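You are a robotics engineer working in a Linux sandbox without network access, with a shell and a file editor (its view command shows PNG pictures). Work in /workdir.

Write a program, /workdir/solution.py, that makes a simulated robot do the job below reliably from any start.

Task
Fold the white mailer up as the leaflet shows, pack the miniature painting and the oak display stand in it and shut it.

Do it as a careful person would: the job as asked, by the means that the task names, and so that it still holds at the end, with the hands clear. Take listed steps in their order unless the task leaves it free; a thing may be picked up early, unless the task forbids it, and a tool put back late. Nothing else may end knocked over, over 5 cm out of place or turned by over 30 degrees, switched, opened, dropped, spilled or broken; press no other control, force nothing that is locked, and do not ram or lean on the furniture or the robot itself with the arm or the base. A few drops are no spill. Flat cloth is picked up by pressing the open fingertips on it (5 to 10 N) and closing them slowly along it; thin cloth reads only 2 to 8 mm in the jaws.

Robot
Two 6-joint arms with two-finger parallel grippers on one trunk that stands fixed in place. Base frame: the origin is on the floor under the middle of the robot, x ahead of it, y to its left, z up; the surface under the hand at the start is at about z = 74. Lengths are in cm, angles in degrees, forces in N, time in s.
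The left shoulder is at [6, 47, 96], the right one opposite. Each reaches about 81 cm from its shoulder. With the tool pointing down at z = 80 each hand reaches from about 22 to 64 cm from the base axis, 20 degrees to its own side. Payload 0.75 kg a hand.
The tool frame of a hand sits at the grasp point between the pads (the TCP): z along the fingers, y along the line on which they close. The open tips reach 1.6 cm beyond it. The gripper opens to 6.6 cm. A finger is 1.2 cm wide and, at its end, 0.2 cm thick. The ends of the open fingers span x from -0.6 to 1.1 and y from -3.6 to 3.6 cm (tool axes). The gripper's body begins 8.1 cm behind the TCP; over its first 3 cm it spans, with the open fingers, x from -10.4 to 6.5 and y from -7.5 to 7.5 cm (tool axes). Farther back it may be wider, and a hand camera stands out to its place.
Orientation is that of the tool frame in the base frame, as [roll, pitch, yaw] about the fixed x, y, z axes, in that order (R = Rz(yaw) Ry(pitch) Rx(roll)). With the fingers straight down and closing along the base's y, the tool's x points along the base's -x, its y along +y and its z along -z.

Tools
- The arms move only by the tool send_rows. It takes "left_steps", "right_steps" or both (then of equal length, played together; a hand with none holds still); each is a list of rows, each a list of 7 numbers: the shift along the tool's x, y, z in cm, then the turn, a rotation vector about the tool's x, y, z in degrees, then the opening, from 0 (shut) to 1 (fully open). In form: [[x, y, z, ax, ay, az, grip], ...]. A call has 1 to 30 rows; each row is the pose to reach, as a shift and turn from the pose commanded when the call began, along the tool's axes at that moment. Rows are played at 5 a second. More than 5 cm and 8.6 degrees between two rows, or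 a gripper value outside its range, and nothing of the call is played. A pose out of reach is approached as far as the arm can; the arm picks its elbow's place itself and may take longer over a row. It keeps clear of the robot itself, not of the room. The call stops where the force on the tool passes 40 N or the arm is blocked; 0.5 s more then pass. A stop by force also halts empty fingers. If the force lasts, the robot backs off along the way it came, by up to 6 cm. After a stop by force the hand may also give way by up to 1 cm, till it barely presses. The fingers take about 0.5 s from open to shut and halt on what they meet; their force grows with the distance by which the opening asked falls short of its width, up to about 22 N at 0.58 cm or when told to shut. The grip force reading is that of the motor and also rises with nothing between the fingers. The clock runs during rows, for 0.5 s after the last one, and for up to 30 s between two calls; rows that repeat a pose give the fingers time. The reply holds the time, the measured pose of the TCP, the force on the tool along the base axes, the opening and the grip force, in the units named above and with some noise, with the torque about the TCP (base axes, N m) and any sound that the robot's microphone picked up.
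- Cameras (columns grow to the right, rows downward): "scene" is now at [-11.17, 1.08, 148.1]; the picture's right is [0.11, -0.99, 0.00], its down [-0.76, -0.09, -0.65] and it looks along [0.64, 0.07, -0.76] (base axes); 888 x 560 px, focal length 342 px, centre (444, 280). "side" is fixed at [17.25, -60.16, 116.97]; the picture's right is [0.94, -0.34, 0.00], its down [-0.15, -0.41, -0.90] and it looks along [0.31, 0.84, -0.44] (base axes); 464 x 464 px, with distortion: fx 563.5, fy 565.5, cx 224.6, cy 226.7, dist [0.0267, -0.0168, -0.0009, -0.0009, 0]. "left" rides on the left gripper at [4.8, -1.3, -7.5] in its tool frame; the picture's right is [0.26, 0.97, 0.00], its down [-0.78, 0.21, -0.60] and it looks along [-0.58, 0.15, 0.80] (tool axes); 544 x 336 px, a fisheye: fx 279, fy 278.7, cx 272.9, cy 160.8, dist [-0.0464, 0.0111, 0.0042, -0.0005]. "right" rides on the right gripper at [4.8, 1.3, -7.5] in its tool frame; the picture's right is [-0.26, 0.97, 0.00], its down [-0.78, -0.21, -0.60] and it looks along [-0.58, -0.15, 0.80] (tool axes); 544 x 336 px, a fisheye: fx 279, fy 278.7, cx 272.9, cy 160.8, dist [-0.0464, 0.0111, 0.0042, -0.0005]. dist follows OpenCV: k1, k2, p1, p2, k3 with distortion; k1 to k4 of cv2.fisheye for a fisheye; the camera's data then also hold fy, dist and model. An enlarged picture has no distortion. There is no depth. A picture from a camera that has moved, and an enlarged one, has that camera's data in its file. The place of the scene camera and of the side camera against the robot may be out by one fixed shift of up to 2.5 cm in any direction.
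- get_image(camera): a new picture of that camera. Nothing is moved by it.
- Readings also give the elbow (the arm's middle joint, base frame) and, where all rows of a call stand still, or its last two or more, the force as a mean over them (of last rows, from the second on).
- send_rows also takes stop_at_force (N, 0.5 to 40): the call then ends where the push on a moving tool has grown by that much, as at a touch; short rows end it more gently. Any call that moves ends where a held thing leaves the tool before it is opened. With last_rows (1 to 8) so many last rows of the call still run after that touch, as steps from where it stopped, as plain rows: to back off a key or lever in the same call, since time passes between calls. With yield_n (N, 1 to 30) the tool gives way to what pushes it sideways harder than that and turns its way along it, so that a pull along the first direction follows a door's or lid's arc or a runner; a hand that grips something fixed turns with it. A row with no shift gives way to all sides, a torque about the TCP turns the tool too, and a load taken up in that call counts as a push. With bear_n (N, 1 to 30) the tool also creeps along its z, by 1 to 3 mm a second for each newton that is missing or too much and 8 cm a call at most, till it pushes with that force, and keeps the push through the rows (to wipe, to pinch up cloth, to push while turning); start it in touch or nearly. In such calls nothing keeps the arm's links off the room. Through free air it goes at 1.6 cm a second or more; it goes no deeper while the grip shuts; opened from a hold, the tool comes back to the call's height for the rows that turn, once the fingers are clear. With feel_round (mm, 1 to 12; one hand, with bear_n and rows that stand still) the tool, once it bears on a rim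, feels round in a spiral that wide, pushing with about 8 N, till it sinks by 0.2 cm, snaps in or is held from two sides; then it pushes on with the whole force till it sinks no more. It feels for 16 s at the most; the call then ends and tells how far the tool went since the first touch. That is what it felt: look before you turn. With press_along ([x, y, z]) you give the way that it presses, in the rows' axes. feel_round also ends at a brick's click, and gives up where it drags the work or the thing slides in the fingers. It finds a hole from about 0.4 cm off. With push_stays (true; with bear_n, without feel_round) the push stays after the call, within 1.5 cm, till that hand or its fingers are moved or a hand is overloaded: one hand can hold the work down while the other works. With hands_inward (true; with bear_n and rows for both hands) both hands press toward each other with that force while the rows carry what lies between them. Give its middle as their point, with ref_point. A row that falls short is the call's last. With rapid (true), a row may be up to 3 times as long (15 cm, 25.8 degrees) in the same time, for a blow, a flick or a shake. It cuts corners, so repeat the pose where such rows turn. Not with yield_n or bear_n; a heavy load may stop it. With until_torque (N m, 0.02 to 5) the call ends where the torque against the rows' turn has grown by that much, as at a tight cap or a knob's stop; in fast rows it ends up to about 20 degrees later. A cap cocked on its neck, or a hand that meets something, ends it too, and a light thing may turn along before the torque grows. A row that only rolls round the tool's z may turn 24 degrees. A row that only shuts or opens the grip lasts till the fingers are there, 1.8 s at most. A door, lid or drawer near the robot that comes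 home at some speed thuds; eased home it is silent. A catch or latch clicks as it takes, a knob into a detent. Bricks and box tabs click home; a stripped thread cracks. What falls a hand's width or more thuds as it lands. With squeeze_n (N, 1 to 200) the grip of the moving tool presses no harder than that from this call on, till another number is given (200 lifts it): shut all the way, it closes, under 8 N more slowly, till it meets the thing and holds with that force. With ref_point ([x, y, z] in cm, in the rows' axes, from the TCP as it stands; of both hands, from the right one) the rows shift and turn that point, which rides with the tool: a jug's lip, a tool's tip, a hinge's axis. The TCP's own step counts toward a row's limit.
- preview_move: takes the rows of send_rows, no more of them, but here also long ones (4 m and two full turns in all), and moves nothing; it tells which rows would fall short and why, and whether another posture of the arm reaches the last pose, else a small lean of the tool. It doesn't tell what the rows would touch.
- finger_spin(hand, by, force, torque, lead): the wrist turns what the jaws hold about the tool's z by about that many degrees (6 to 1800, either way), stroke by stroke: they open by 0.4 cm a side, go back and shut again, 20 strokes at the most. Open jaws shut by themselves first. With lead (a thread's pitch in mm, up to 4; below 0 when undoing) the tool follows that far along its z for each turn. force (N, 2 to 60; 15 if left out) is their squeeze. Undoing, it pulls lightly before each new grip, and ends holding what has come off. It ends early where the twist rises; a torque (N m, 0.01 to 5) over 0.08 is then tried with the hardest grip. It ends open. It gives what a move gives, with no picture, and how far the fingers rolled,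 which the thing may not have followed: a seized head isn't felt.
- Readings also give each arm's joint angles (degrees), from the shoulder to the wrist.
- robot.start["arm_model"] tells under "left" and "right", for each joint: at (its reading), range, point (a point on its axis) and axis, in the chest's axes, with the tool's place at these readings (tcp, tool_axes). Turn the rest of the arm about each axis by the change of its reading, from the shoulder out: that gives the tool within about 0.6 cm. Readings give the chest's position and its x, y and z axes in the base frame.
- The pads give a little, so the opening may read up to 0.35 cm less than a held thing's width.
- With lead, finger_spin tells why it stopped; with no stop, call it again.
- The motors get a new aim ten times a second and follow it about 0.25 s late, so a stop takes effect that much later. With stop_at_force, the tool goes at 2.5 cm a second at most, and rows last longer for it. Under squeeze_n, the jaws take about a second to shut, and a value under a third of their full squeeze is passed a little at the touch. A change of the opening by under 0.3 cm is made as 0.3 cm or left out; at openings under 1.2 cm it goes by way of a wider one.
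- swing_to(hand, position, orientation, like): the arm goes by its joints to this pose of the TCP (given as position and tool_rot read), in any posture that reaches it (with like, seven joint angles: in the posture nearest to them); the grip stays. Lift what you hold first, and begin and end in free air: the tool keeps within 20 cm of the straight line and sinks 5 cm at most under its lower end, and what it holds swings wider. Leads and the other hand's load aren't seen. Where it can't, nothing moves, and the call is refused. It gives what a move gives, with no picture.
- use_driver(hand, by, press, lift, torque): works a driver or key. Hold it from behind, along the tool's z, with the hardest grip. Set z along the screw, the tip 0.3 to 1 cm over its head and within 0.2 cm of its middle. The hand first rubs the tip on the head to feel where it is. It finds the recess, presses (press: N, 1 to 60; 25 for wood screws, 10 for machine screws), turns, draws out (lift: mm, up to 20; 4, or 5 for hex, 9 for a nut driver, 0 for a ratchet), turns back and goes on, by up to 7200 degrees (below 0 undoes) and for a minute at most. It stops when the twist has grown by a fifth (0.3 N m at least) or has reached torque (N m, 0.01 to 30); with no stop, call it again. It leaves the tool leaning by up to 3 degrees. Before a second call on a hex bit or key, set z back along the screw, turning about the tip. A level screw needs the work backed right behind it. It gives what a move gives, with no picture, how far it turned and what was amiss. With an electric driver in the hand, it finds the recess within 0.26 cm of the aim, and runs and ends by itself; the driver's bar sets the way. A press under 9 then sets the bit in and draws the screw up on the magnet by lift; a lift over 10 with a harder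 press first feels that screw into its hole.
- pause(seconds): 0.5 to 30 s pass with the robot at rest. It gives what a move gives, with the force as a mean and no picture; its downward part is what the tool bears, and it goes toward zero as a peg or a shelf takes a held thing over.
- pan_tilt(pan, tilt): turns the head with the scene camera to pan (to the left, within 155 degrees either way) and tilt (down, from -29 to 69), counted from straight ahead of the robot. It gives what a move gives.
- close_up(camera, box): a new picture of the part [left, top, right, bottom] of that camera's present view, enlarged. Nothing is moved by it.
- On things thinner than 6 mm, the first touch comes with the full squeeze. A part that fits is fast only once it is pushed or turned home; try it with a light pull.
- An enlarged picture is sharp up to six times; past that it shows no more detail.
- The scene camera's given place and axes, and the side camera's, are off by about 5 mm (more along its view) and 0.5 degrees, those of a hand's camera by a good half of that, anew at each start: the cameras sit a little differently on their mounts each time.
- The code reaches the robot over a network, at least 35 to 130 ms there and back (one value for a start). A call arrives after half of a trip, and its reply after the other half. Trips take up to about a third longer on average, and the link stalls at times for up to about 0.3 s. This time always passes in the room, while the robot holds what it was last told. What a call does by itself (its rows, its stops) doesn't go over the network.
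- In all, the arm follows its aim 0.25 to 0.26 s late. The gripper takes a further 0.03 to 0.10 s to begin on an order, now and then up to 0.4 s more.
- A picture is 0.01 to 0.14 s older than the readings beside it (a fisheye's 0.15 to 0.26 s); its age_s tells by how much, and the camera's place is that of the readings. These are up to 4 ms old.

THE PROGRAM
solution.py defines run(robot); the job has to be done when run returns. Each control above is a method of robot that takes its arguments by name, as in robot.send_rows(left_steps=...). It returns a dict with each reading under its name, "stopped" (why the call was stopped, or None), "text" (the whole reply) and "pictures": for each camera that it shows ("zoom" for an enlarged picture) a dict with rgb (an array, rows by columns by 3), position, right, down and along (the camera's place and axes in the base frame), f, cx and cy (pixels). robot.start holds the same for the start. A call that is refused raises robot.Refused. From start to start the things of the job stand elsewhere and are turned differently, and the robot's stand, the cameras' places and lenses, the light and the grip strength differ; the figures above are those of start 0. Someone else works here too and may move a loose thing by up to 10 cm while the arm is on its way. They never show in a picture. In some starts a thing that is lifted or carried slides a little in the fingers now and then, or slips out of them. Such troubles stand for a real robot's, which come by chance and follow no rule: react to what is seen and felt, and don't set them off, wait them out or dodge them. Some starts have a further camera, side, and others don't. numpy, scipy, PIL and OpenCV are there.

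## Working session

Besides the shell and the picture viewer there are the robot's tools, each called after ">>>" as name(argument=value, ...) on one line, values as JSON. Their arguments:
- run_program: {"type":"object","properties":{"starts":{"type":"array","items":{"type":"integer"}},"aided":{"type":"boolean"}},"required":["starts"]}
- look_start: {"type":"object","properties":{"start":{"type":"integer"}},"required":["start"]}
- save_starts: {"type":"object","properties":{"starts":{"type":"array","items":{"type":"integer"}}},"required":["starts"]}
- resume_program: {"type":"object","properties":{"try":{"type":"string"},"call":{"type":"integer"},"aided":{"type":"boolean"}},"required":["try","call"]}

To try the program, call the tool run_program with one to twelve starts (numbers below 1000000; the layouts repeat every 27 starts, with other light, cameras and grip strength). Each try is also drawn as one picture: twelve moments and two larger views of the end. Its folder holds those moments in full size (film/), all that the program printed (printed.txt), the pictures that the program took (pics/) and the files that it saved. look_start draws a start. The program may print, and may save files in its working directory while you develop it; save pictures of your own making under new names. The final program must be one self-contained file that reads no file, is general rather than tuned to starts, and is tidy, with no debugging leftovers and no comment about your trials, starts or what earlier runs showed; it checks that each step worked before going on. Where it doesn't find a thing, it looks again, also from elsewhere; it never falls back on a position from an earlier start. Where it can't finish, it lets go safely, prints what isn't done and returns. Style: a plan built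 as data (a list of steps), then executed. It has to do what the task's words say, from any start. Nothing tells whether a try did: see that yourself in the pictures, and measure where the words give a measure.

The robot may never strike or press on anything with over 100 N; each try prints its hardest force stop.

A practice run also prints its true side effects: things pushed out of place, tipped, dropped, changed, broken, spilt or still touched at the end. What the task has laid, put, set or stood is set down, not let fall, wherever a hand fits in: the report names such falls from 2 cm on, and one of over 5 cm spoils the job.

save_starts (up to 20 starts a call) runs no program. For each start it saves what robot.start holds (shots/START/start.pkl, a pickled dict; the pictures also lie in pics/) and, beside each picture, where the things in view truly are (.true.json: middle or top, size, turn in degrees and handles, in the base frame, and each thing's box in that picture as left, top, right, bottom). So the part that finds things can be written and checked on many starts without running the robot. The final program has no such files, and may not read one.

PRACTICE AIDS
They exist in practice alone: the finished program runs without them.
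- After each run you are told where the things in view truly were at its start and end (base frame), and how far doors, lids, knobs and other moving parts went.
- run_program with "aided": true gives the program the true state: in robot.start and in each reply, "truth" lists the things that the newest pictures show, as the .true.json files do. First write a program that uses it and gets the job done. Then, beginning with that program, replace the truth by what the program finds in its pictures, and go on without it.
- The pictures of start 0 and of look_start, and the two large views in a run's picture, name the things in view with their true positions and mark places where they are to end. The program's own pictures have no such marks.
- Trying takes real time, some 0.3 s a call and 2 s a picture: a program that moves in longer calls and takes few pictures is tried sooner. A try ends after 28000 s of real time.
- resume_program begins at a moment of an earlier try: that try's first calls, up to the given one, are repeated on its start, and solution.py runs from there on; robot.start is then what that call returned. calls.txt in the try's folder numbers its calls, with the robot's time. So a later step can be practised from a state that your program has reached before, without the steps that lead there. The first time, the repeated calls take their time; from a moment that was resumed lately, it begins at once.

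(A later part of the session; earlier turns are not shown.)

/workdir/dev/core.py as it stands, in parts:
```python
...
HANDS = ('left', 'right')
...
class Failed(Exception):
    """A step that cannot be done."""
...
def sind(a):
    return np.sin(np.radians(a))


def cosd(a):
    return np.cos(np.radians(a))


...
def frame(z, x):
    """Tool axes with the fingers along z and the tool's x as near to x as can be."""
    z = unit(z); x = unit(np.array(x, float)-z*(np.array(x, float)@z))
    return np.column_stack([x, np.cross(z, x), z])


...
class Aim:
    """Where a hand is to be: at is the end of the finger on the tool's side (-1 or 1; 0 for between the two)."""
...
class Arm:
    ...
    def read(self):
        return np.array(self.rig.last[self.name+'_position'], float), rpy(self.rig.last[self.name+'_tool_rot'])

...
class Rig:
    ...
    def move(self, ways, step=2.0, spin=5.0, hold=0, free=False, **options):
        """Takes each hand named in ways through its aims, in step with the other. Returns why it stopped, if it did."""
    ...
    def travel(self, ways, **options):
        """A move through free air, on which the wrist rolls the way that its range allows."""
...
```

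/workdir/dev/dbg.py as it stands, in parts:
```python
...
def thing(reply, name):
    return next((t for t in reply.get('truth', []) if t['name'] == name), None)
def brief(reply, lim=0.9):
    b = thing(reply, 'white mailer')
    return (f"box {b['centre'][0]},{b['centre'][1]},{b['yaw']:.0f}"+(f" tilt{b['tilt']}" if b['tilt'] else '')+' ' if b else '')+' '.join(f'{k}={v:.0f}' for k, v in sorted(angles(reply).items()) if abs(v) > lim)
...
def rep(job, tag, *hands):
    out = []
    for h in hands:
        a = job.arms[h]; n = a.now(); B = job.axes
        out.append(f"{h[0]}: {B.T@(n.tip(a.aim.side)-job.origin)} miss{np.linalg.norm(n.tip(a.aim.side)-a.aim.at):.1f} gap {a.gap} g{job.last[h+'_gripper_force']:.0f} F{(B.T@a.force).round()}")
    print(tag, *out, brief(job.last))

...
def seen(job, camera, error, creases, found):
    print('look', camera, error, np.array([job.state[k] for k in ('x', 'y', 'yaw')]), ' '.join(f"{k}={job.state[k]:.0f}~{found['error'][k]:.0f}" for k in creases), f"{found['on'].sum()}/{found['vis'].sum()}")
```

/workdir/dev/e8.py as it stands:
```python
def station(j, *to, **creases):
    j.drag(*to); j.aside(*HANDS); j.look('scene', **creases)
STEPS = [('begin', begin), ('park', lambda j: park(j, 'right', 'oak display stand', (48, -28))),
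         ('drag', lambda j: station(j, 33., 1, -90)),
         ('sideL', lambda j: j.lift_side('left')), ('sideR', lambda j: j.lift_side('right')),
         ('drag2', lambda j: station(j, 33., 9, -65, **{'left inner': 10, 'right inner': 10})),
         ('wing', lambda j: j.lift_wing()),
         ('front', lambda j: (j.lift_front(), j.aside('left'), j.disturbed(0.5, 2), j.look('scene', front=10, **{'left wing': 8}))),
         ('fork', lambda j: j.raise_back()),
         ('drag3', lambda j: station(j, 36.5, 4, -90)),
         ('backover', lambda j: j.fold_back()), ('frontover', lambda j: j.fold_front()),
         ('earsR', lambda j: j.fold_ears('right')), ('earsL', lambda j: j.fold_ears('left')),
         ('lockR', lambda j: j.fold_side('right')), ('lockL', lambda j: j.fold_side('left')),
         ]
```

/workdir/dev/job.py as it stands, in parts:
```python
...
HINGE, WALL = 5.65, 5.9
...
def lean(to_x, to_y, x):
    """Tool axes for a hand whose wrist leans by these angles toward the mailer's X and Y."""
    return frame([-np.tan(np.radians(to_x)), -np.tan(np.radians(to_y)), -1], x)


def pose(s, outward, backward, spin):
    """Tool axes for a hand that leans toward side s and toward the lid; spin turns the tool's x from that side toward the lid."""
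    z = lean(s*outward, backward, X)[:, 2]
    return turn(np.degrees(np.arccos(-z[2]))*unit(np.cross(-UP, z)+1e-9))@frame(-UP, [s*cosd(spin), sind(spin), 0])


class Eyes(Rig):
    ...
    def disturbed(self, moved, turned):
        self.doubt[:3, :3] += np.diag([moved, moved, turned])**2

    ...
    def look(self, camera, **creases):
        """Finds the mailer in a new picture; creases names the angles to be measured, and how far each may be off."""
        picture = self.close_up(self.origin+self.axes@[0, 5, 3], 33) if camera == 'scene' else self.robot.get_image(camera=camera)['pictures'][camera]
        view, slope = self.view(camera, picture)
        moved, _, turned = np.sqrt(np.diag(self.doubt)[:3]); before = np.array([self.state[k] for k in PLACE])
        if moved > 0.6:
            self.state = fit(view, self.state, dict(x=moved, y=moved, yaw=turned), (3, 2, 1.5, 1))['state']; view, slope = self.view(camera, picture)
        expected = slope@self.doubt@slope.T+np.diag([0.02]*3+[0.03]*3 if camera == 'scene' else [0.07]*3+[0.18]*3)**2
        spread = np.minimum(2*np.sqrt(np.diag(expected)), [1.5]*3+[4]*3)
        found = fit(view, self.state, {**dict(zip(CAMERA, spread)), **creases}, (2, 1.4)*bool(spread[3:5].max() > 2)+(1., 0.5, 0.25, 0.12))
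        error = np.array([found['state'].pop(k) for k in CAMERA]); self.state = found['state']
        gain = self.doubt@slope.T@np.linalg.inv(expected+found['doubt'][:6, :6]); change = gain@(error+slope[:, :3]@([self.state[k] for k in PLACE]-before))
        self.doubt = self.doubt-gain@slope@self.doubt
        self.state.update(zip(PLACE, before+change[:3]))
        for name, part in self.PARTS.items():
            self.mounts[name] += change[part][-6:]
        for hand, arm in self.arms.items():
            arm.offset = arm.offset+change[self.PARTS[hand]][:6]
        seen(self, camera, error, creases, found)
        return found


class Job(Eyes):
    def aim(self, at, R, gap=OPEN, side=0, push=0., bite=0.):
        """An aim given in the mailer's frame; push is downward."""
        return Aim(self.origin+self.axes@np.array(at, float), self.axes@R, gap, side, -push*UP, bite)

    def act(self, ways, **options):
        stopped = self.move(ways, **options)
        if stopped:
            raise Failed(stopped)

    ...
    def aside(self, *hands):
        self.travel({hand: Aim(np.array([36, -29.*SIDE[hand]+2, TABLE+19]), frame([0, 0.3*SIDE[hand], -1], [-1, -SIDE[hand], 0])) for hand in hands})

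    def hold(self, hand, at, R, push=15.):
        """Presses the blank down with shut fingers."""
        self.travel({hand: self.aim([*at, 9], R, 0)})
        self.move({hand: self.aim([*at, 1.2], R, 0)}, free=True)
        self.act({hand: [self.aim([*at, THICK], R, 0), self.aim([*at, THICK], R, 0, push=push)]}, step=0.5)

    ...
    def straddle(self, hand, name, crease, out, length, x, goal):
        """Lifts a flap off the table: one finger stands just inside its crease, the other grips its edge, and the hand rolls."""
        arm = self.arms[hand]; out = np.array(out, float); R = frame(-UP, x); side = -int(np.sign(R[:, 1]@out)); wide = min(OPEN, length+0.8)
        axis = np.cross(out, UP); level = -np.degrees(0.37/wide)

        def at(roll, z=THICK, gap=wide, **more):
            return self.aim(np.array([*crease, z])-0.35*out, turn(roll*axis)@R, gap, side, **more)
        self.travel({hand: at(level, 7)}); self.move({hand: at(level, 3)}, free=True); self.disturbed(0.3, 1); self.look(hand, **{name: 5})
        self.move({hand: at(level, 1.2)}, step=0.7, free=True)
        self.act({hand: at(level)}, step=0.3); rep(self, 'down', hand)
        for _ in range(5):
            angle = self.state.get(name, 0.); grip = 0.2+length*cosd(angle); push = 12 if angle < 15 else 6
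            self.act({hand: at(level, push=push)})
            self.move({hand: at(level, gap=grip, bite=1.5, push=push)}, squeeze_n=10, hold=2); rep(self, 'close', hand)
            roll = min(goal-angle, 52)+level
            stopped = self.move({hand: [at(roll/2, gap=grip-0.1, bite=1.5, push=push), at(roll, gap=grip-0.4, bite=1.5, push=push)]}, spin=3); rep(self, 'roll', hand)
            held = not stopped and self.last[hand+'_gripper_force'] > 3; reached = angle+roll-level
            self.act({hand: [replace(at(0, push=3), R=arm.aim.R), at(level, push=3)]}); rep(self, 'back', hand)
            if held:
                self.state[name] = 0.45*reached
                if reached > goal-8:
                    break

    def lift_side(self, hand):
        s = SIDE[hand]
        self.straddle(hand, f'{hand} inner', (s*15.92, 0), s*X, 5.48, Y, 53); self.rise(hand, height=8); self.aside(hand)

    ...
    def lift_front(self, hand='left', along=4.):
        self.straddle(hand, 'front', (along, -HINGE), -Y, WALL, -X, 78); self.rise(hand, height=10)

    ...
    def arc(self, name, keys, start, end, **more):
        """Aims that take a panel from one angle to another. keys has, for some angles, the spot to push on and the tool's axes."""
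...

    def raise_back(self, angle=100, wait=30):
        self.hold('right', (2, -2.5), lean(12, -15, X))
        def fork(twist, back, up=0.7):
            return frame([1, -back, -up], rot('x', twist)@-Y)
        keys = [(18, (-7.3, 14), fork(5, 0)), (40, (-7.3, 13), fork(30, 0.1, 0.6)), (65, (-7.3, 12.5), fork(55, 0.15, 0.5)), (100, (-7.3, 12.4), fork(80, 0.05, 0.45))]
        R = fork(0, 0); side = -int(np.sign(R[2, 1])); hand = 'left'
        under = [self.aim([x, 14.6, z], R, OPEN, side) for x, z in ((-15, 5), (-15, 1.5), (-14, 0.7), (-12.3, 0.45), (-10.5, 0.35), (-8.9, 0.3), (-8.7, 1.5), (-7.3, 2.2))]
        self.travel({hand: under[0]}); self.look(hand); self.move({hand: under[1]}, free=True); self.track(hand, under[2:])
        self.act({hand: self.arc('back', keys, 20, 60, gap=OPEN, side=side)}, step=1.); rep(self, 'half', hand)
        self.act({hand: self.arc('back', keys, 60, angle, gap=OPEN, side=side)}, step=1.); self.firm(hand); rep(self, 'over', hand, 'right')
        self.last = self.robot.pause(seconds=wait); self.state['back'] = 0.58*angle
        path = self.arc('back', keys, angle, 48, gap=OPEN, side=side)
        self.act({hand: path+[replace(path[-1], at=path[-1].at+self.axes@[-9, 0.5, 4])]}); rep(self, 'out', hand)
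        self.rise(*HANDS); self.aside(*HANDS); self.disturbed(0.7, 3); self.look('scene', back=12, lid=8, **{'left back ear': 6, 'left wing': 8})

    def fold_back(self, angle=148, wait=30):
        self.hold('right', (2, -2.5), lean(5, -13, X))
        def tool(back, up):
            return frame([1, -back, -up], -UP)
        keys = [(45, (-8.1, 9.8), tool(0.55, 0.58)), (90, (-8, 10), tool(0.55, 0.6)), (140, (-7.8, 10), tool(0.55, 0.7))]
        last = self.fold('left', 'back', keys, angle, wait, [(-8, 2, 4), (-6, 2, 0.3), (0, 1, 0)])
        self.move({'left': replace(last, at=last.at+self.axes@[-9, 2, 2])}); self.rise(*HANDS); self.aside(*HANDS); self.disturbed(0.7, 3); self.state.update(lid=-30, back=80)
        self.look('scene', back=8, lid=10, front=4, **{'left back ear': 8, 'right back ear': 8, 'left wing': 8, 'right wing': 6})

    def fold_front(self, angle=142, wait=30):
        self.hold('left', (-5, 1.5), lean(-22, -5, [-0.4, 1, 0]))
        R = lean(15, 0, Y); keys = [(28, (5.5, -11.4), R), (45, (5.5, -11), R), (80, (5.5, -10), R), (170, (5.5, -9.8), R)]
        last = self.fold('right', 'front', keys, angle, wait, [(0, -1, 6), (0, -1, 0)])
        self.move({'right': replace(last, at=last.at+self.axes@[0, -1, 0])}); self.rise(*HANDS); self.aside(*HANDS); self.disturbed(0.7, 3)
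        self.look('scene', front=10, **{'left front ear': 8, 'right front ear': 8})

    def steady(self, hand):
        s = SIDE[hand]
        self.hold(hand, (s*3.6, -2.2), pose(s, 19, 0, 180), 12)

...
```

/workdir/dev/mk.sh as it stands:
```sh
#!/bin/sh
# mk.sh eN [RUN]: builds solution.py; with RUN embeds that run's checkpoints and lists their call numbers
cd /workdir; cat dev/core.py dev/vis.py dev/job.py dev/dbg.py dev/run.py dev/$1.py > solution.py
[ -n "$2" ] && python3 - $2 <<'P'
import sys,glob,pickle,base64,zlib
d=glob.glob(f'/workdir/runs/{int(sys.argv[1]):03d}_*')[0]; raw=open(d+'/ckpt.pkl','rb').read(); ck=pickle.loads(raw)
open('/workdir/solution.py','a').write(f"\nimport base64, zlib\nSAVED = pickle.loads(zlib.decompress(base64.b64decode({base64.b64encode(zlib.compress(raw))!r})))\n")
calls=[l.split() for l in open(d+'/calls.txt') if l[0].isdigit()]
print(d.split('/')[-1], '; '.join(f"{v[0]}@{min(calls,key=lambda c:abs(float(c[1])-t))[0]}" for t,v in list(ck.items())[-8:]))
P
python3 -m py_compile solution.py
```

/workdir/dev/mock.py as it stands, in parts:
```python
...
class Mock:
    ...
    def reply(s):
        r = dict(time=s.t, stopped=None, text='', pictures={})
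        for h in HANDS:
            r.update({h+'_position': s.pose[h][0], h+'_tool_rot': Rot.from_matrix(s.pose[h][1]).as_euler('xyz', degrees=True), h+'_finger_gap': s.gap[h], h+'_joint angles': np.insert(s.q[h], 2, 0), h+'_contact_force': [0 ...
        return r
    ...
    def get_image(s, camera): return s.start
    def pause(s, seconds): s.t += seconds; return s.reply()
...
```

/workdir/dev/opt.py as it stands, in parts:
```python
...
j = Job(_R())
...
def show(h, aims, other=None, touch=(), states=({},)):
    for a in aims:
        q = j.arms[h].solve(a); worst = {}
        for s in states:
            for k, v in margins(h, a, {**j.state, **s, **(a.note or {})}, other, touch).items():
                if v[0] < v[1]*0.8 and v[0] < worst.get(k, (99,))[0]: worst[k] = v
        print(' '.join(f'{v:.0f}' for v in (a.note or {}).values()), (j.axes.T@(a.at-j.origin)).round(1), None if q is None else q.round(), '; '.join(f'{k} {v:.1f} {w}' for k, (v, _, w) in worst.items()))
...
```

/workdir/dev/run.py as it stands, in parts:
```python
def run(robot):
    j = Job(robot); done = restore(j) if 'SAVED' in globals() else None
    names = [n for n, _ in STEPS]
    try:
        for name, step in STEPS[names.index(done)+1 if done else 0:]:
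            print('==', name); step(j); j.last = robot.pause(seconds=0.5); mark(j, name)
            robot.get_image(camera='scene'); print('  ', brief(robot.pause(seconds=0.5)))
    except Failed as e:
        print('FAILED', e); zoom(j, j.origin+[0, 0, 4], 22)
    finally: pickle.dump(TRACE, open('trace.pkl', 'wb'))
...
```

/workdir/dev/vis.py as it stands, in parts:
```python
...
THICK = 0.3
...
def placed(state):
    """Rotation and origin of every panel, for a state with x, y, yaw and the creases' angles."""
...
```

>>> resume_program(try="033_start4", call=97, aided=true)

```text
start 4: the program ran to its end; ended at 617 s after 171 calls; force stops 0; side effects: none; picture: runs/035_start4/film.png
truly, at the start (base frame, cm): white mailer middle [36.2, 12.9, 74.1], turned -126.0 degrees; miniature painting middle [35.5, 42.6, 74.9], turned -35.0 degrees; white mailer inside top [36.5, 12.7, 74.3], turned -126.0 degrees; oak display stand middle [43.8, -13.6, 74.8], turned -30.0 degrees; white mailer right wall top middle [27.1, 0.2, 74.1], turned to 0.0 degrees (shut 90.0, open 0.0); white mailer right outer wall middle [29.0, 2.9, 74.1], turned to -0.0 degrees (shut 90.0, open 0.0); white mailer right inner wall middle [25.2, -2.4, 74.1], turned to 0.0 degrees (shut 90.0, open 0.0); white mailer right back ear middle [36.4, -1.4, 74.1], turned to 0.0 degrees (shut 90.0, open 0.0); white mailer right front ear middle [22.6, 8.5, 74.1], turned to -0.0 degrees (shut 90.0, open 0.0); white mailer right lid wing middle [44.1, -5.5, 74.1], turned to 0.0 degrees (shut 90.0, open 0.0); white mailer back wall middle [43.2, 7.9, 74.1], turned to -0.0 degrees (shut 90.0, open 0.0); white mailer front wall middle [29.2, 17.9, 74.1], turned to 0.0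 degrees (shut 90.0, open 0.0); white mailer lid middle [50.1, 3.0, 74.1], turned to -0.0 degrees (shut 90.0, open 0.0); white mailer left front ear middle [36.0, 27.2, 74.1], turned to -0.0 degrees (shut 90.0, open 0.0); white mailer left inner wall middle [47.2, 28.2, 74.1], turned to 0.0 degrees (shut 90.0, open 0.0); white mailer left wall top middle [45.3, 25.6, 74.1], turned to 0.0 degrees (shut 90.0, open 0.0)
truly, at the end (base frame, cm): white mailer middle [36.1, -18.2, 74.2], turned 4.0 degrees; miniature painting middle [35.5, 42.6, 74.9], turned -35.0 degrees; white mailer inside top [36.1, -17.8, 74.3], turned 4.0 degrees; oak display stand middle [49.0, -28.2, 74.8], turned 3.0 degrees; white mailer front wall middle [36.7, -26.1, 75.9], turned to 37.6 degrees (shut 90.0, open 0.0); white mailer left front ear middle [25.2, -26.9, 75.8], turned to -1.4 degrees (shut 90.0, open 0.0); white mailer right front ear middle [48.1, -25.2, 75.9], turned to 0.2 degrees (shut 90.0, open 0.0); white mailer left outer wall middle [23.8, -19.0, 74.2], turned to -0.1 degrees (shut 90.0, open 0.0); white mailer right outer wall middle [48.4, -17.3, 74.2], turned to 0.4 degrees (shut 90.0, open 0.0); white mailer back wall middle [35.5, -9.7, 74.8], turned to 12.7 degrees (shut 90.0, open 0.0); white mailer left wall top middle [20.6, -19.3, 74.1], turned to -1.6 degrees (shut 90.0, open 0.0); white mailer right wall top middle [51.7, -17.1, 74.2], turned to 0.8 degrees (shut 90.0, open 0.0); white mailer left inner wall middle [17.4, -19.5, 74.9], turned to 17.1 degrees (shut 90.0, open 0.0); white mailer left back ear middle [24.1, -10.6, 74.8], turned to 1.0 degrees (shut 90.0, open 0.0); paint rag middle [53.6, -49.8, 92.3], its own corners [[53.4, -51.4, 91.4],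 [46.8, -59.9, 91.1], [40.6, -44.0, 91.6], [64.3, -41.1, 91.3]], 49% lying open; white mailer right inner wall middle [54.6, -16.9, 75.3], turned to 22.0 degrees (shut 90.0, open 0.0)
truly, parts that move: white mailer right wall top turns from 90 (shut) to 0 (open) degrees: 0 at the start, -0.5 to 0.9 on the way, 0.8 at the end; white mailer right outer wall turns from 90 (shut) to 0 (open) degrees: -0 at the start, -0.1 to 7.8 on the way, 0.4 at the end; white mailer right inner wall turns from 90 (shut) to 0 (open) degrees: 0 at the start, 0 to 22.8 on the way, 22 at the end; white mailer right back ear turns from 90 (shut) to 0 (open) degrees: 0 at the start, -1.6 to 0.1 on the way, 0.1 at the end; white mailer right front ear turns from 90 (shut) to 0 (open) degrees: -0 at the start, -1 to 0.2 on the way, 0.2 at the end; white mailer right lid wing turns from 90 (shut) to 0 (open) degrees: 0 at the start, -5.7 to 0.3 on the way, 0.3 at the end; white mailer back wall turns from 90 (shut) to 0 (open) degrees: -0 at the start, -0 to 107.8 on the way, 12.7 at the end; white mailer front wall turns from 90 (shut) to 0 (open) degrees: 0 at the start, 0 to 81.2 on the way, 37.6 at the end
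06 5.69] miss0.2 gap 4.28 g0 F[ 14. -12.   2.] box 36.1,-18.2,3 tilt9 LbE=1 LlidW=18 Rin=22 b=8 f=38
side 15 r: [6.24 0.06 3.78] miss0.1 gap 3.5 g0 F[ 17. -12.   3.] box 36.1,-18.2,3 tilt9 LbE=1 LlidW=18 Rin=22 b=8 f=38
side 18 r: [7.77 0.12 2.22] miss0.2 gap 1.81 g0 F[ 17. -12.   3.] box 36.1,-18.2,3 tilt9 LbE=1 LlidW=18 Rin=22 b=8 f=38
side 21 r: [8.5  0.12 1.91] miss0.2 gap 1.15 g0 F[ 17. -13.   4.] box 36.1,-18.2,3 tilt9 LbE=1 LlidW=18 Rin=22 b=8 f=38
squeeze r: [8.72 0.35 1.98] miss0.5 gap 0.2 g0 F[-2.  1. -2.] box 36.1,-18.2,3 tilt9 LbE=1 LlidW=18 Rin=22 b=8 f=38
open r: [9.11 0.31 1.96] miss0.4 gap 2.51 g0 F[ 2. -1. -1.] box 36.1,-18.2,3 tilt9 LbE=1 LlidW=18 Rin=22 b=8 f=38
look scene [ 0.02 -0.02  0.   -0.   -0.    0.16] [ 37.97   4.37 -89.12] front=86~4 back=81~4 lid=-30~4 right outer=90~10 right inner=88~10 9/286
   box 36.1,-18.1,4 LbE=1 LfE=-1 Lin=17 Ltop=-2 Rin=22 b=12 f=38
== lockL
side 0 l: [-19.64   0.2    4.52] miss0.2 gap 0.0 g14 F[-1. -3. -8.] box 36.1,-18.0,4 tilt10 LbE=1 LlidW=18 Lout=-2 Ltop=-2 Rin=22 b=8 lid=2
side 3 l: [-15.69   0.2    8.04] miss0.2 gap 0.0 g14 F[-1.  0. -8.] box 36.1,-18.0,4 tilt10 LbE=1 LlidW=18 Lout=-2 Ltop=-2 Rin=22 b=8 lid=2
side 6 l: [-11.61  -0.01   8.81] miss0.1 gap 0.76 g0 F[-8. -8.  3.] box 36.1,-18.0,4 tilt10 LbE=1 LlidW=18 Lout=-2 Ltop=-2 Rin=22 b=8 lid=2
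side 9 l: [-8.4   0.2   7.03] miss0.4 gap 5.33 g0 F[-9. -9.  4.] box 36.1,-18.0,4 tilt10 LbE=1 LlidW=18 Lout=-2 Ltop=-2 Rin=22 b=8 lid=2
side 12 l: [-6.78  0.03  5.38] miss0.4 gap 4.4 g0 F[-10. -10.   2.] box 36.1,-18.0,4 tilt10 LbE=1 LlidW=18 Lout=-2 Ltop=-2 Rin=22 b=8 lid=2
side 15 l: [-6.56 -0.03  3.53] miss0.4 gap 3.44 g0 F[-12.  -8.   2.] box 36.1,-18.0,4 tilt10 LbE=1 LlidW=18 Lout=-2 Ltop=-2 Rin=22 b=8 lid=2
side 18 l: [-8.05  0.04  1.81] miss0.6 gap 1.85 g0 F[-9. -6.  4.] box 36.1,-18.0,4 tilt10 LbE=1 LlidW=18 Lout=-2 Ltop=-2 Rin=22 b=8 lid=2
side 21 l: [-8.58  0.05  1.51] miss0.4 gap 1.15 g0 F[-5. -2.  4.] box 36.1,-18.0,4 tilt10 LbE=1 LlidW=18 Lout=-2 Ltop=-2 Rin=22 b=8 lid=2
squeeze l: [-9.11  0.01  1.48] miss0.9 gap 0.2 g0 F[ 0. -0. -9.] box 36.1,-18.0,4 tilt10 LbE=1 LlidW=18 Lout=-2 Ltop=-2 Rin=22 b=8 lid=2
open l: [-9.16 -0.01  1.53] miss0.4 gap 2.51 g0 F[ 4.  5. -5.] box 36.1,-18.0,4 tilt10 LbE=1 LlidW=18 Lout=-2 Ltop=-2 Rin=22 b=8 lid=2
look scene [ 0.01 -0.25  0.   -0.    0.    0.63] [ 38.    4.6 -89.8] front=86~4 back=81~4 lid=-30~4 left outer=90~10 left inner=88~10 9/236
   box 36.1,-18.2,4 LbE=1 LfE=-1 Lin=17 Ltop=-2 Rin=22 b=13 f=38
```

```bash
cd /workdir && head -42 runs/035_start4/printed.txt | cut -c1-200
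```

```text
resumed after wing 159.7 159.7
== front
look left [-0.13  0.37 -0.03  0.1   0.23  0.61] [ 33.11   8.95 -69.34] front=-1~1 111/189
down l: [ 4.21 -5.11  0.5 ] miss0.3 gap 6.59 g0 F[ 0. -0.  8.] box 32.8,9.1,-69 Lin=23 Rin=23
close l: [ 4.17 -5.92  0.36] miss0.6 gap 5.7 g10 F[ 8. -4. 21.] box 32.7,9.0,-69 Lin=23 Rin=23
roll l: [ 4.05 -5.76  0.45] miss0.5 gap 5.56 g9 F[-14.  -9.  18.] box 32.9,9.1,-70 Rin=23 f=52
back l: [ 4.11 -5.3   0.42] miss0.2 gap 6.55 g0 F[-2.  0. 17.] box 33.1,9.2,-70 Lin=23 Rin=23 f=22
close l: [ 4.11 -5.66  0.36] miss0.4 gap 4.98 g8 F[-2. -3.  8.] box 32.9,9.2,-70 Lin=23 Rin=23 f=24
roll l: [ 4.06 -5.6   1.06] miss0.8 gap 4.09 g7 F[-14.  -7.  13.] box 32.9,9.2,-70 Rin=23 f=81
back l: [ 4.19 -5.17  0.39] miss0.2 gap 6.58 g0 F[12.  1. 14.] box 33.3,9.3,-70 Lin=23 Rin=23 f=37
look scene [-0.5  -0.41  0.01  0.05 -0.05  0.66] [ 33.62   9.39 -69.97] front=37~0 left wing=15~3 288/410
   box 33.3,9.3,-70 Lin=23 LlidW=17 Rin=23
== fork
look left [ 0.22  0.11  0.09  0.07 -0.36  0.28] [ 33.61   9.38 -69.99]  112/119
track l: [-13.9   14.58   0.75] miss0.1 gap 6.59 g0 F[-6. -7.  7.] box 33.3,9.3,-70 LlidW=17 f=37
track l: [-12.35  14.74   0.43] miss0.1 gap 6.59 g0 F[-6. -7.  8.] box 33.3,9.3,-70 LlidW=17 f=37
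track l: [-10.46  14.52   0.37] miss0.1 gap 6.59 g0 F[-7. -7.  6.] box 33.3,9.3,-70 LlidW=19 f=37
track l: [-9.03 14.68  0.3 ] miss0.1 gap 6.59 g0 F[-8. -6.  6.] box 33.3,9.3,-70 LlidW=26 f=37
track l: [-8.94 14.64  1.12] miss0.4 gap 6.59 g0 F[  3.   7. -13.] box 33.3,9.3,-70 LlidW=28 b=6 f=37
track l: [-7.89 15.    1.98] miss1.0 gap 6.59 g0 F[ -7.   1. -12.] box 33.7,9.1,-72 LlidW=35 b=10 f=37 lid=3
half l: [-7.59  9.91  6.17] miss0.7 gap 6.59 g0 F[ 2. 10. -5.] box 33.7,9.1,-73 LlidW=27 b=58 f=37 lid=3
over l: [-7.52  4.69  6.63] miss0.4 gap 6.59 g0 F[  6.  10. -13.] r: [ 2.09 -2.27  0.28] miss0.2 gap 0.0 g1 F[ 4. -4. 18.] box 33.6,9.1,-72 Lin=23 LlidW=20 b=104 f=37
out l: [-16.13  11.23   9.63] miss0.3 gap 6.59 g0 F[ 5.  8. -9.] box 33.5,9.2,-72 Lin=23 LlidW=19 b=56 f=37
look scene [ 0.05 -0.06 -0.04  0.02  0.03  0.14] [ 33.8    9.54 -71.89] back=59~1 lid=-1~1 left back ear=-1~1 left wing=18~1 249/376
   box 33.5,9.2,-72 Lin=23 LlidW=19 Rin=23 b=56
== drag3
look scene [ 0.05 -0.08 -0.03 -0.01  0.03  0.17] [ 36.36   4.22 -88.95]  183/383
   box 36.1,3.8,-89 Lin=23 LlidW=19 Rin=23
== backover
near l: [-8.16  9.99  3.3 ] miss0.3 gap 0.0 g15 F[ -7. -16.   8.] box 36.1,3.8,-89 Lin=23 LlidW=19 b=52 f=37
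over l: [-8.31  3.48  3.52] miss1.5 gap 0.0 g15 F[ 1. 17. 10.] box 35.6,4.1,-84 LbE=1 Lin=22 LlidW=19 b=108 f=37 lid=-10
firm l: [-8.44  2.76  2.07] miss1.3 gap 0.0 g14 F[-1. 16.  7.] r: [ 1.86 -2.93  0.22] miss0.5 gap 0.0 g15 F[ 7. -7. 20.] box 34.9,4.4,-78 LbE=1 Lin=22 LlidW=19 b=105 f=37 lid=-7
back l: [-7.46  5.81  3.56] miss1.7 gap 0.0 g16 F[ -2. -25.   3.] box 36.4,4.0,-86 tilt8 LbE=1 Lin=22 LlidW=19 Lout=2 Rout=2 b=79 f=37
look scene [-0.19  0.09 -0.    0.   -0.   -0.84] [ 36.97   4.25 -88.44] back=80~6 lid=-30~7 front=38~1 left back ear=-1~8 right back ear=-0~8 left wing=18~8 right wing=0~6 10/384
   box 35.8,7.5,-12 LbE=1 LlidW=18 b=57 f=29
== frontover
near r: [  5.02 -12.03   2.18] miss0.9 gap 0.0 g15 F[-4.  1. 11.] box 29.3,-16.2,-16 tilt5 LbE=1 Lin=22 LlidW=13 Lout=1 b=11 f=29 lid=11 tuck=6
over r: [ 5.66 -2.91  2.82] miss0.4 gap 0.0 g15 F[ 14. -16.  10.] box 30.4,-16.3,-21 tilt2 LbE=1 Lin=22 LlidW=13 Rout=8 b=11 lid=13 tuck=13
firm r: [ 5.66 -2.91  2.82] miss0.4 gap 0.0 g15 F[ 14. -16.  10.] l: [-5.18  1.82  0.09] miss0.4 gap 0.0 g16 F[-2. -1. 16.] box 30.4,-16.3,-21 tilt2 LbE=1 Lin=22 LlidW=13 Rout=8 b=11 lid=13 tuck=13
back r: [ 5.36 -8.38  4.07] miss0.1 gap 0.0 g14 F[-16.  11.  -6.] box 30.4,-16.3,-21 tilt2 LbE=1 LfE=-1 Lin=22 LlidW=13 b=21 f=27 lid=3 tuck=2
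look scene [-0.68 -0.04 -0.   -0.    0.    0.26] [ 37.76   4.28 -88.68] front=86~1 left front ear=-0~8 right front ear=-0~8 10/384
   box 30.4,-16.3,-21 tilt2 LfE=-1 Rin=22 Rout=3 b=25 f=28 lid=3 tuck=1
```

```bash
cd /workdir
python3 - <<'P'
s=open('dev/run.py').read()
s=s.replace("""            robot.get_image(camera='scene'); print('  ', brief(robot.pause(seconds=0.5)))
""","""            robot.get_image(camera='scene'); r = robot.pause(seconds=0.5); print('  ', brief(r)); b = thing(r, 'white mailer')
            if b and np.hypot(b['centre'][0]-j.state['x'], b['centre'][1]-j.state['y']) > 1.5: raise Failed('lost')
""")
open('dev/run.py','w').write(s)
s=open('dev/job.py').read()
s=s.replace("        seen(self, camera, error, creases, found)\n","        seen(self, camera, error, creases, found)\n        if camera == 'scene' and found['on'].sum() < 0.15*found['vis'].sum():\n            raise Failed('the mailer is not where it was')\n")
s=s.replace("self.state.update(lid=-30, back=80)","self.state.update(lid=-10, back=73)").replace("def fold_back(self, angle=148","def fold_back(self, angle=136").replace("self.hold('right', (2, -2.5), lean(5, -13, X))","self.hold('right', (2, -3), lean(5, -28, X))")
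open('dev/job.py','w').write(s)
P
sed -i 's/station(j, 36.5, 4, -90)/station(j, 36.5, 3, -87)/' dev/e8.py; dev/mk.sh e8 33;  python3 dev/mock.py 4 frontover
```

```text
033_start4 sideL@60; sideR@74; drag2@85; wing@97; front@116; fork@141; drag3@152; backover@170
frontover t=342: l front fcard 0.0 finger@-5,1,0; l left_front_ear card 0.9 rail@-5,1,0; r front fcard -0.0 finger@5,-11,2; hands 1.9 @6,-3,3
earsR t=405: r q4 12.4 @6,4,2; r right_front_ear fcard -0.0 finger@12,-4,2; r right_back_ear fcard -0.1 finger@12,7,1
earsL t=468: l q4 13.6 @-6,4,2; l plate 1.4 rail@-15,-9,4; l left_front_ear fcard -0.0 finger@-12,-4,2; l left_back_ear fcard -0.1 finger@-12,7,1
lockR t=501: r counter 1.7 wrist@22,0,1; r right_front_ear fcard 0.0 finger@9,0,2; r right_outer fcard -0.1 finger@9,0,2; r right_top fcard -0.1 finger@9,0,2; r right_inner fcard -0.1 finger@9,0,2; hands 1.8 @8,0,3
lockL t=533: l left_front_ear fcard 0.0 finger@-9,-0,2; l left_outer fcard -0.1 finger@-9,-0,2; l left_top fcard -0.1 finger@-9,-0,2; l left_inner fcard -0.1 finger@-9,-0,2; hands 1.8 @4,-2,0
```

>>> resume_program(try="033_start4", call=170, aided=true)

```text
start 4: the program ran to its end; ended at 401 s after 15 calls; force stops 0; side effects: none; picture: runs/036_start4/film.png
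truly, at the start (base frame, cm): white mailer middle [36.2, 12.9, 74.1], turned -126.0 degrees; miniature painting middle [35.5, 42.6, 74.9], turned -35.0 degrees; white mailer inside top [36.5, 12.7, 74.3], turned -126.0 degrees; oak display stand middle [43.8, -13.6, 74.8], turned -30.0 degrees; white mailer right wall top middle [27.1, 0.2, 74.1], turned to 0.0 degrees (shut 90.0, open 0.0); white mailer right outer wall middle [29.0, 2.9, 74.1], turned to -0.0 degrees (shut 90.0, open 0.0); white mailer right inner wall middle [25.2, -2.4, 74.1], turned to 0.0 degrees (shut 90.0, open 0.0); white mailer right back ear middle [36.4, -1.4, 74.1], turned to 0.0 degrees (shut 90.0, open 0.0); white mailer right front ear middle [22.6, 8.5, 74.1], turned to -0.0 degrees (shut 90.0, open 0.0); white mailer right lid wing middle [44.1, -5.5, 74.1], turned to 0.0 degrees (shut 90.0, open 0.0); white mailer back wall middle [43.2, 7.9, 74.1], turned to -0.0 degrees (shut 90.0, open 0.0); white mailer front wall middle [29.2, 17.9, 74.1], turned to 0.0 degrees (shut 90.0, open 0.0); white mailer lid middle [50.1, 3.0, 74.1], turned to -0.0 degrees (shut 90.0, open 0.0); white mailer left front ear middle [36.0, 27.2, 74.1], turned to -0.0 degrees (shut 90.0, open 0.0); white mailer left inner wall middle [47.2, 28.2, 74.1], turned to 0.0 degrees (shut 90.0, open 0.0); white mailer left wall top middle [45.3, 25.6, 74.1], turned to 0.0 degrees (shut 90.0, open 0.0)
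truly, at the end (base frame, cm): white mailer middle [38.6, 2.6, 74.1], turned -72.0 degrees; miniature painting middle [35.5, 42.6, 74.9], turned -35.0 degrees; white mailer inside top [38.9, 2.7, 74.3], turned -72.0 degrees; oak display stand middle [48.0, -27.3, 74.8], turned 1.0 degrees; white mailer left lid wing middle [44.7, 15.3, 84.9], turned to 18.7 degrees (shut 90.0, open 0.0); white mailer left inner wall middle [32.9, 20.3, 75.3], turned to 22.4 degrees (shut 90.0, open 0.0); white mailer right inner wall middle [44.2, -15.2, 75.3], turned to 22.6 degrees (shut 90.0, open 0.0); white mailer left back ear middle [41.3, 15.5, 76.8], turned to 0.4 degrees (shut 90.0, open 0.0); white mailer right front ear middle [35.3, -10.5, 76.6], turned to 0.0 degrees (shut 90.0, open 0.0); white mailer left wall top middle [33.8, 17.4, 74.2], turned to 0.4 degrees (shut 90.0, open 0.0); white mailer right wall top middle [43.3, -12.3, 74.2], turned to 0.0 degrees (shut 90.0, open 0.0); white mailer left outer wall middle [34.8, 14.3, 74.2], turned to 0.0 degrees (shut 90.0, open 0.0); white mailer left front ear middle [28.3, 11.4, 76.6], turned to 0.0 degrees (shut 90.0, open 0.0); white mailer right outer wall middle [42.3, -9.2, 74.2], turned to 0.0 degrees (shut 90.0, open 0.0); paint rag middle [53.6, -49.8, 92.3], its own corners [[53.4, -51.4, 91.4], [46.8, -59.9, 91.1], [40.6, -44.0, 91.6], [64.3, -41.1, 91.3]], 49% lying open; white mailer tuck flap middle [52.1, 6.9, 91.6], turned to 0.1 degrees (shut 90.0, open 0.0)
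truly, parts that move: white mailer right wall top turns from 90 (shut) to 0 (open) degrees: 0 at the start, 0 to 0.1 on the way, 0 at the end; white mailer right outer wall turns from 90 (shut) to 0 (open) degrees: -0 at the start, -0 to 0.4 on the way, 0 at the end; white mailer right inner wall turns from 90 (shut) to 0 (open) degrees: 0 at the start, 0 to 22.8 on the way, 22.6 at the end; white mailer right back ear turns from 90 (shut) to 0 (open) degrees: 0 at the start, 0 to 0.1 on the way, 0 at the end; white mailer right front ear turns from 90 (shut) to 0 (open) degrees: -0 at the start, -0 to -0 on the way, 0 at the end; white mailer right lid wing turns from 90 (shut) to 0 (open) degrees: 0 at the start, 0 to 0 on the way, 0 at the end; white mailer back wall turns from 90 (shut) to 0 (open) degrees: -0 at the start, -0 to 130.5 on the way, 70.4 at the end; white mailer front wall turns from 90 (shut) to 0 (open) degrees: 0 at the start, 0 to 101.2 on the way, 59 at the end
resumed after backover 341.2 341.2
== frontover
near r: [  5.52 -12.91   0.42] miss0.1 gap 0.0 g21 F[ 2. -2.  6.] box 36.3,2.6,-87 Lin=22 LlidW=19 b=72 f=31 lid=-10
over r: [ 5.73 -2.91  2.5 ] miss0.7 gap 0.0 g21 F[ 14. -17.   6.] box 38.4,2.6,-74 Lin=22 LlidW=19 b=70 f=101 lid=-10
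firm r: [ 5.73 -2.91  2.5 ] miss0.7 gap 0.0 g21 F[ 14. -17.   6.] l: [-5.29  1.99  0.37] miss0.6 gap 0.0 g10 F[-2. -0. 18.] box 38.4,2.6,-74 Lin=22 LlidW=19 b=70 f=101 lid=-10
back r: [ 5.28 -7.97  4.25] miss0.5 gap 0.0 g20 F[-15.  11.  -6.] box 38.6,2.6,-72 Lin=22 LlidW=19 b=70 f=59 lid=-10
look scene [ 0.1  -0.1  -0.   -0.    0.   -0.25] [ 36.33   3.55 -83.73] front=83~1 left front ear=-1~1 right front ear=-0~8 19/386
FAILED the mailer is not where it was
```

```bash
cd /workdir
python3 - <<'P'
s=open('dev/job.py').read()
a=s.index("        for _ in range(5):\n            angle = self.state.get(name"); b=s.index("    def lift_side(")
s=s[:a]+'''        for _ in range(6):
            angle = self.state.get(name, 0.); grip = 0.2+length*cosd(angle); push = 12 if angle < 15 else 6
            self.act({hand: at(level, push=push)})
            self.move({hand: at(level, gap=grip, bite=1.5 if angle < 30 else 0.8, push=push)}, squeeze_n=10, hold=2); rep(self, 'close', hand)
            while angle >= 30 and grip > THICK and not self.gripping(hand):
                grip = max(THICK, min(grip, arm.gap)-0.6); angle = np.degrees(np.arccos((grip-THICK)/length))
                self.move({hand: at(level, gap=grip, bite=0.8, push=push)}, hold=1); rep(self, 'more', hand)
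            pinched = arm.gap < 1; angle = 90 if pinched else angle; roll = min(goal-angle, 52)+level*(not pinched)
            grips = (THICK, THICK) if pinched else (grip-0.1, grip-0.4)
            stopped = self.move({hand: [at(roll*f, gap=gap, bite=1.5, push=push) for f, gap in zip((0.5, 1), grips)]}, spin=3, squeeze_n=20 if pinched else 10); rep(self, 'roll', hand)
            held = not stopped and self.last[hand+'_gripper_force'] > 3; reached = angle+roll-level
            if held and pinched:
                self.last = self.robot.pause(seconds=30); rep(self, 'held', hand)
                self.move({hand: at(-5, gap=THICK, bite=1.5, push=push)}); self.move({hand: at(-5, gap=2.5, push=3)}, hold=1); rep(self, 'back', hand)
            else:
                self.act({hand: [replace(at(0, push=3), R=arm.aim.R), at(level, push=3)]}); rep(self, 'back', hand)
            if held:
                self.state[name] = (0.59 if pinched else 0.45)*reached
                if reached > goal-8:
                    break

    def gripping(self, hand):
        return self.last[hand+'_gripper_force'] > 6.5

'''+s[b:]
s=s.replace("-Y, WALL, -X, 78)","-Y, WALL, -X, 138)")
a=s.index("    def fold_back("); b=s.index("    def steady(")
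s=s[:a]+'''    def lid_grip(self, back, lid, gap, out=0., **more):
        """The left hand on the lid's faces, from the side."""
        axes, origin = placed({**self.state, 'back': back, 'lid': lid})['lid']; R = axes@frame([cosd(27), -sind(27), 0], -Y)
        return Aim(origin+axes@[-6.8, 14.8, 0]-out*R[:, 2], R, gap, note=dict(back=back, lid=lid), **more)

    def fold_back(self, angle=143, wait=30):
        start, lid = self.state['back'], self.state.get('lid', 0.)
        def swing(a, b):
            return [self.lid_grip(t, np.interp(t, [112, angle], [0, -6]), THICK, bite=1.5, push=np.interp(t, [85, 105, 130], [0, 1, 1])*np.array([0, 0, -3.])) for t in np.linspace(a, b, int(abs(b-a)/6)+2)]
        self.hold('right', (-2, -1), pose(1, 18, -16, 0))
        self.travel({'left': self.lid_grip(start, lid, 5.5, 9)}); self.move({'left': self.lid_grip(start, lid, 5.5)}, free=True); rep(self, 'in', 'left')
        self.act({'left': self.lid_grip(start, lid, THICK, bite=1.5)}, squeeze_n=22, hold=3); rep(self, 'pinch', 'left')
        self.act({'left': swing(start, 112)}); rep(self, 'half', 'left', 'right')
        hold = self.arms['right'].aim; free = replace(hold, push=np.zeros(3))
        self.act({'right': [free, replace(free, at=free.at+self.axes@[3, -3, 8]), replace(free, at=free.at+self.axes@[22, -6, 13])]}, step=3.); rep(self, 'left', 'left')
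        self.act({'left': swing(112, angle)}); rep(self, 'over', 'left')
        self.last = self.robot.pause(seconds=wait); rep(self, 'held', 'left')
        self.act({'left': swing(angle, 83)}); rep(self, 'back', 'left'); self.state.update(back=82, lid=-3)
        self.move({'left': [self.lid_grip(83, 0, 5.5), self.lid_grip(83, 0, 5.5), self.lid_grip(83, 0, 5.5, 9)]})
        self.aside(*HANDS); self.disturbed(1, 3)
        self.look('scene', back=8, lid=8, front=4, **{'left back ear': 8, 'right back ear': 8, 'left wing': 8})

'''+s[b:]
s=s.replace("self.hold('right', (2, -2.5), lean(12, -15, X))","self.hold('right', (0, -1.5), lean(16, -12, X))")
s=s.replace("def raise_back(self, angle=100, wait=30)","def raise_back(self, angle=100, wait=10)").replace("self.state['back'] = 0.58*angle","self.state['back'] = 0.53*angle").replace("path = self.arc('back', keys, angle, 48,","path = self.arc('back', keys, angle, 45,")
open('dev/job.py','w').write(s)
s=open('dev/e8.py').read()
s=s.replace(" ('frontover', lambda j: j.fold_front()),","").replace("36.5, 3, -87","36.5, 4, -90")
open('dev/e8.py','w').write(s)
s=open('dev/mock.py').read()
s=s.replace("h+'_gripper_force': 10}","h+'_gripper_force': 5}")
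open('dev/mock.py','w').write(s)
P
dev/mk.sh e8 33;  python3 dev/mock.py 4 front
```

```text
033_start4 sideL@60; sideR@74; drag2@85; wing@97; front@116; fork@141; drag3@152; backover@170
front t=204: l plate 1.4 rail@4,-9,0; l front fcard -0.1 finger@4,-8,0; l table 0.7 rail@4,-5,0; l floor card 0.6 rail@4,-5,0; l back card 0.4 rail@4,-5,0
fork t=246: l left_wing fcard -0.1 finger@-6,9,8; l left_wing card 0.1 rail@-6,9,8; r front card 0.5 cam@0,-2,0; r lid card -0.1 rail@0,-2,0; r right_front_ear card 0.9 cam@0,-2,0
drag3 t=257: l left_front_ear fcard -0.1 finger@-14,-4,0
FAILED backover the left hand cannot reach [38.7 10.8 82.6] ['<lambda>:827', 'fold_back:696', 'act:540', 'move:190', 'rows:74']
backover t=268: l leaflet -0.1 d405@-15,14,11; l lid fcard 0.0 finger@-7,11,7; l left_wing fcard -0.1 finger@-7,11,7; r front card 0.2 cam@-2,-1,0
```

```bash
cd /workdir && cat > tmp/t5.py <<'E'
exec(open('/workdir/dev/opt.py').read())
for st in ((36.5,4,-90),(35,6,-85),(34.5,6,-78),(33,9,-68)):
    j.state=dict(x=st[0],y=st[1],yaw=st[2],front=82,back=55,lid=0,**{'left inner':23,'right inner':23,'left wing':0}); print(st)
    A=[j.lid_grip(55,0,5.5,9)]+[j.lid_grip(a,min(0,(112-a)/5),0.3) for a in (55,70,85,100,115,130,143)]
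    show('left',A,None,('lid','left wing'))
E
python3 tmp/t5.py
```

```text
(36.5, 4, -90)
55 0 [-14.8  13.2  11. ] [ 10.  49.  79.  69.  81. -89.] leaflet 0.7 d405
55 0 [-6.8 10.9  7.6] [ 20.  53.  78.  75.  73. -90.] left wing 0.8 rail
70 0 [-6.8  8.8  8.7] [  22.   44.   92.   79.   64. -108.] left wing 0.8 rail
85 0 [-6.8  6.4  9.3] [  24.   36.  105.   88.   56. -129.] left wing 0.8 rail
100 0 [-6.8  4.1  9.2] [  28.   32.  116.  102.   50. -155.] left wing 0.8 rail
115 -1 [-6.8  1.8  8.5] [ 31.  30. 125. 121.  50. 176.] limit -2.5 j5; left wing 0.8 rail
130 -4 [-6.8 -0.1  7.3] [ 35.  32. 131. 136.  56. 153.] left wing 0.8 rail
143 -6 [-6.8 -1.4  5.9] [ 38.  37. 134. 147.  64. 135.] left front ear 1.2 rail; left wing 0.8 rail
(35, 6, -85)
55 0 [-14.8  13.2  11. ] [  7.  41.  94.  71.  77. -96.] 
55 0 [-6.8 10.9  7.6] [ 18.  46.  93.  80.  70. -98.] left wing 0.8 rail
70 0 [-6.8  8.8  8.7] [  20.   38.  105.   85.   61. -116.] left wing 0.8 rail
85 0 [-6.8  6.4  9.3] [  23.   31.  116.   96.   54. -137.] left wing 0.8 rail
100 0 [-6.8  4.1  9.2] [  27.   27.  126.  112.   50. -163.] left wing 0.8 rail
115 -1 [-6.8  1.8  8.5] [ 32.  27. 134. 131.  52. 169.] limit 5.1 j5; left wing 0.8 rail
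130 -4 [-6.8 -0.1  7.3] [ 37.  30. 139. 146.  59. 147.] left wing 0.8 rail
143 -6 [-6.8 -1.4  5.9] [ 42.  36. 141. 157.  69. 131.] left front ear 1.2 rail; left wing 0.8 rail
(34.5, 6, -78)
55 0 [-14.8  13.2  11. ] [   6.   35.  108.   77.   72. -102.] 
55 0 [-6.8 10.9  7.6] [  17.   41.  104.   87.   65. -104.] left wing 0.8 rail
70 0 [-6.8  8.8  8.7] [  21.   34.  114.   95.   57. -122.] left wing 0.8 rail
85 0 [-6.8  6.4  9.3] [  25.   28.  124.  108.   50. -144.] left wing 0.8 rail
100 0 [-6.8  4.1  9.2] [  31.   25.  133.  126.   48. -171.] limit 3.2 j5; left wing 0.8 rail
115 -1 [-6.8  1.8  8.5] [ 38.  25. 139. 147.  52. 162.] left wing 0.8 rail
130 -4 [-6.8 -0.1  7.3] [ 45.  30. 143. 162.  61. 143.] left wing 0.8 rail
143 -6 [-6.8 -1.4  5.9] [ 50.  36. 144. 173.  71. 130.] limit 1.3 j3; plate 1.7 rail; left front ear 1.2 rail; left wing 0.8 rail
(33, 9, -68)
55 0 [-14.8  13.2  11. ] [  -1.   26.  127.   84.   68. -114.] 
55 0 [-6.8 10.9  7.6] [  13.   34.  123.   98.   63. -117.] left wing 0.8 rail
70 0 [-6.8  8.8  8.7] [  18.   27.  131.  109.   55. -135.] left wing 0.8 rail
85 0 [-6.8  6.4  9.3] [  25.   22.  139.  125.   51. -157.] left wing 0.8 rail
100 0 [-6.8  4.1  9.2] [ 34.  20. 145. 146.  51. 178.] limit -3.8 j5; left wing 0.8 rail
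115 -1 [-6.8  1.8  8.5] [ 45.  23. 149. 168.  58. 155.] limit 6.4 j3; left wing 0.8 rail
130 -4 [-6.8 -0.1  7.3] [  54.   29.  151. -177.   68.  140.] limit -2.8 j3; plate 0.1 rail; left wing 0.8 rail
143 -6 [-6.8 -1.4  5.9] [  62.   36.  150. -166.   77.  131.] plate -1.7 rail; left front ear 1.2 rail; left wing 0.8 rail
```

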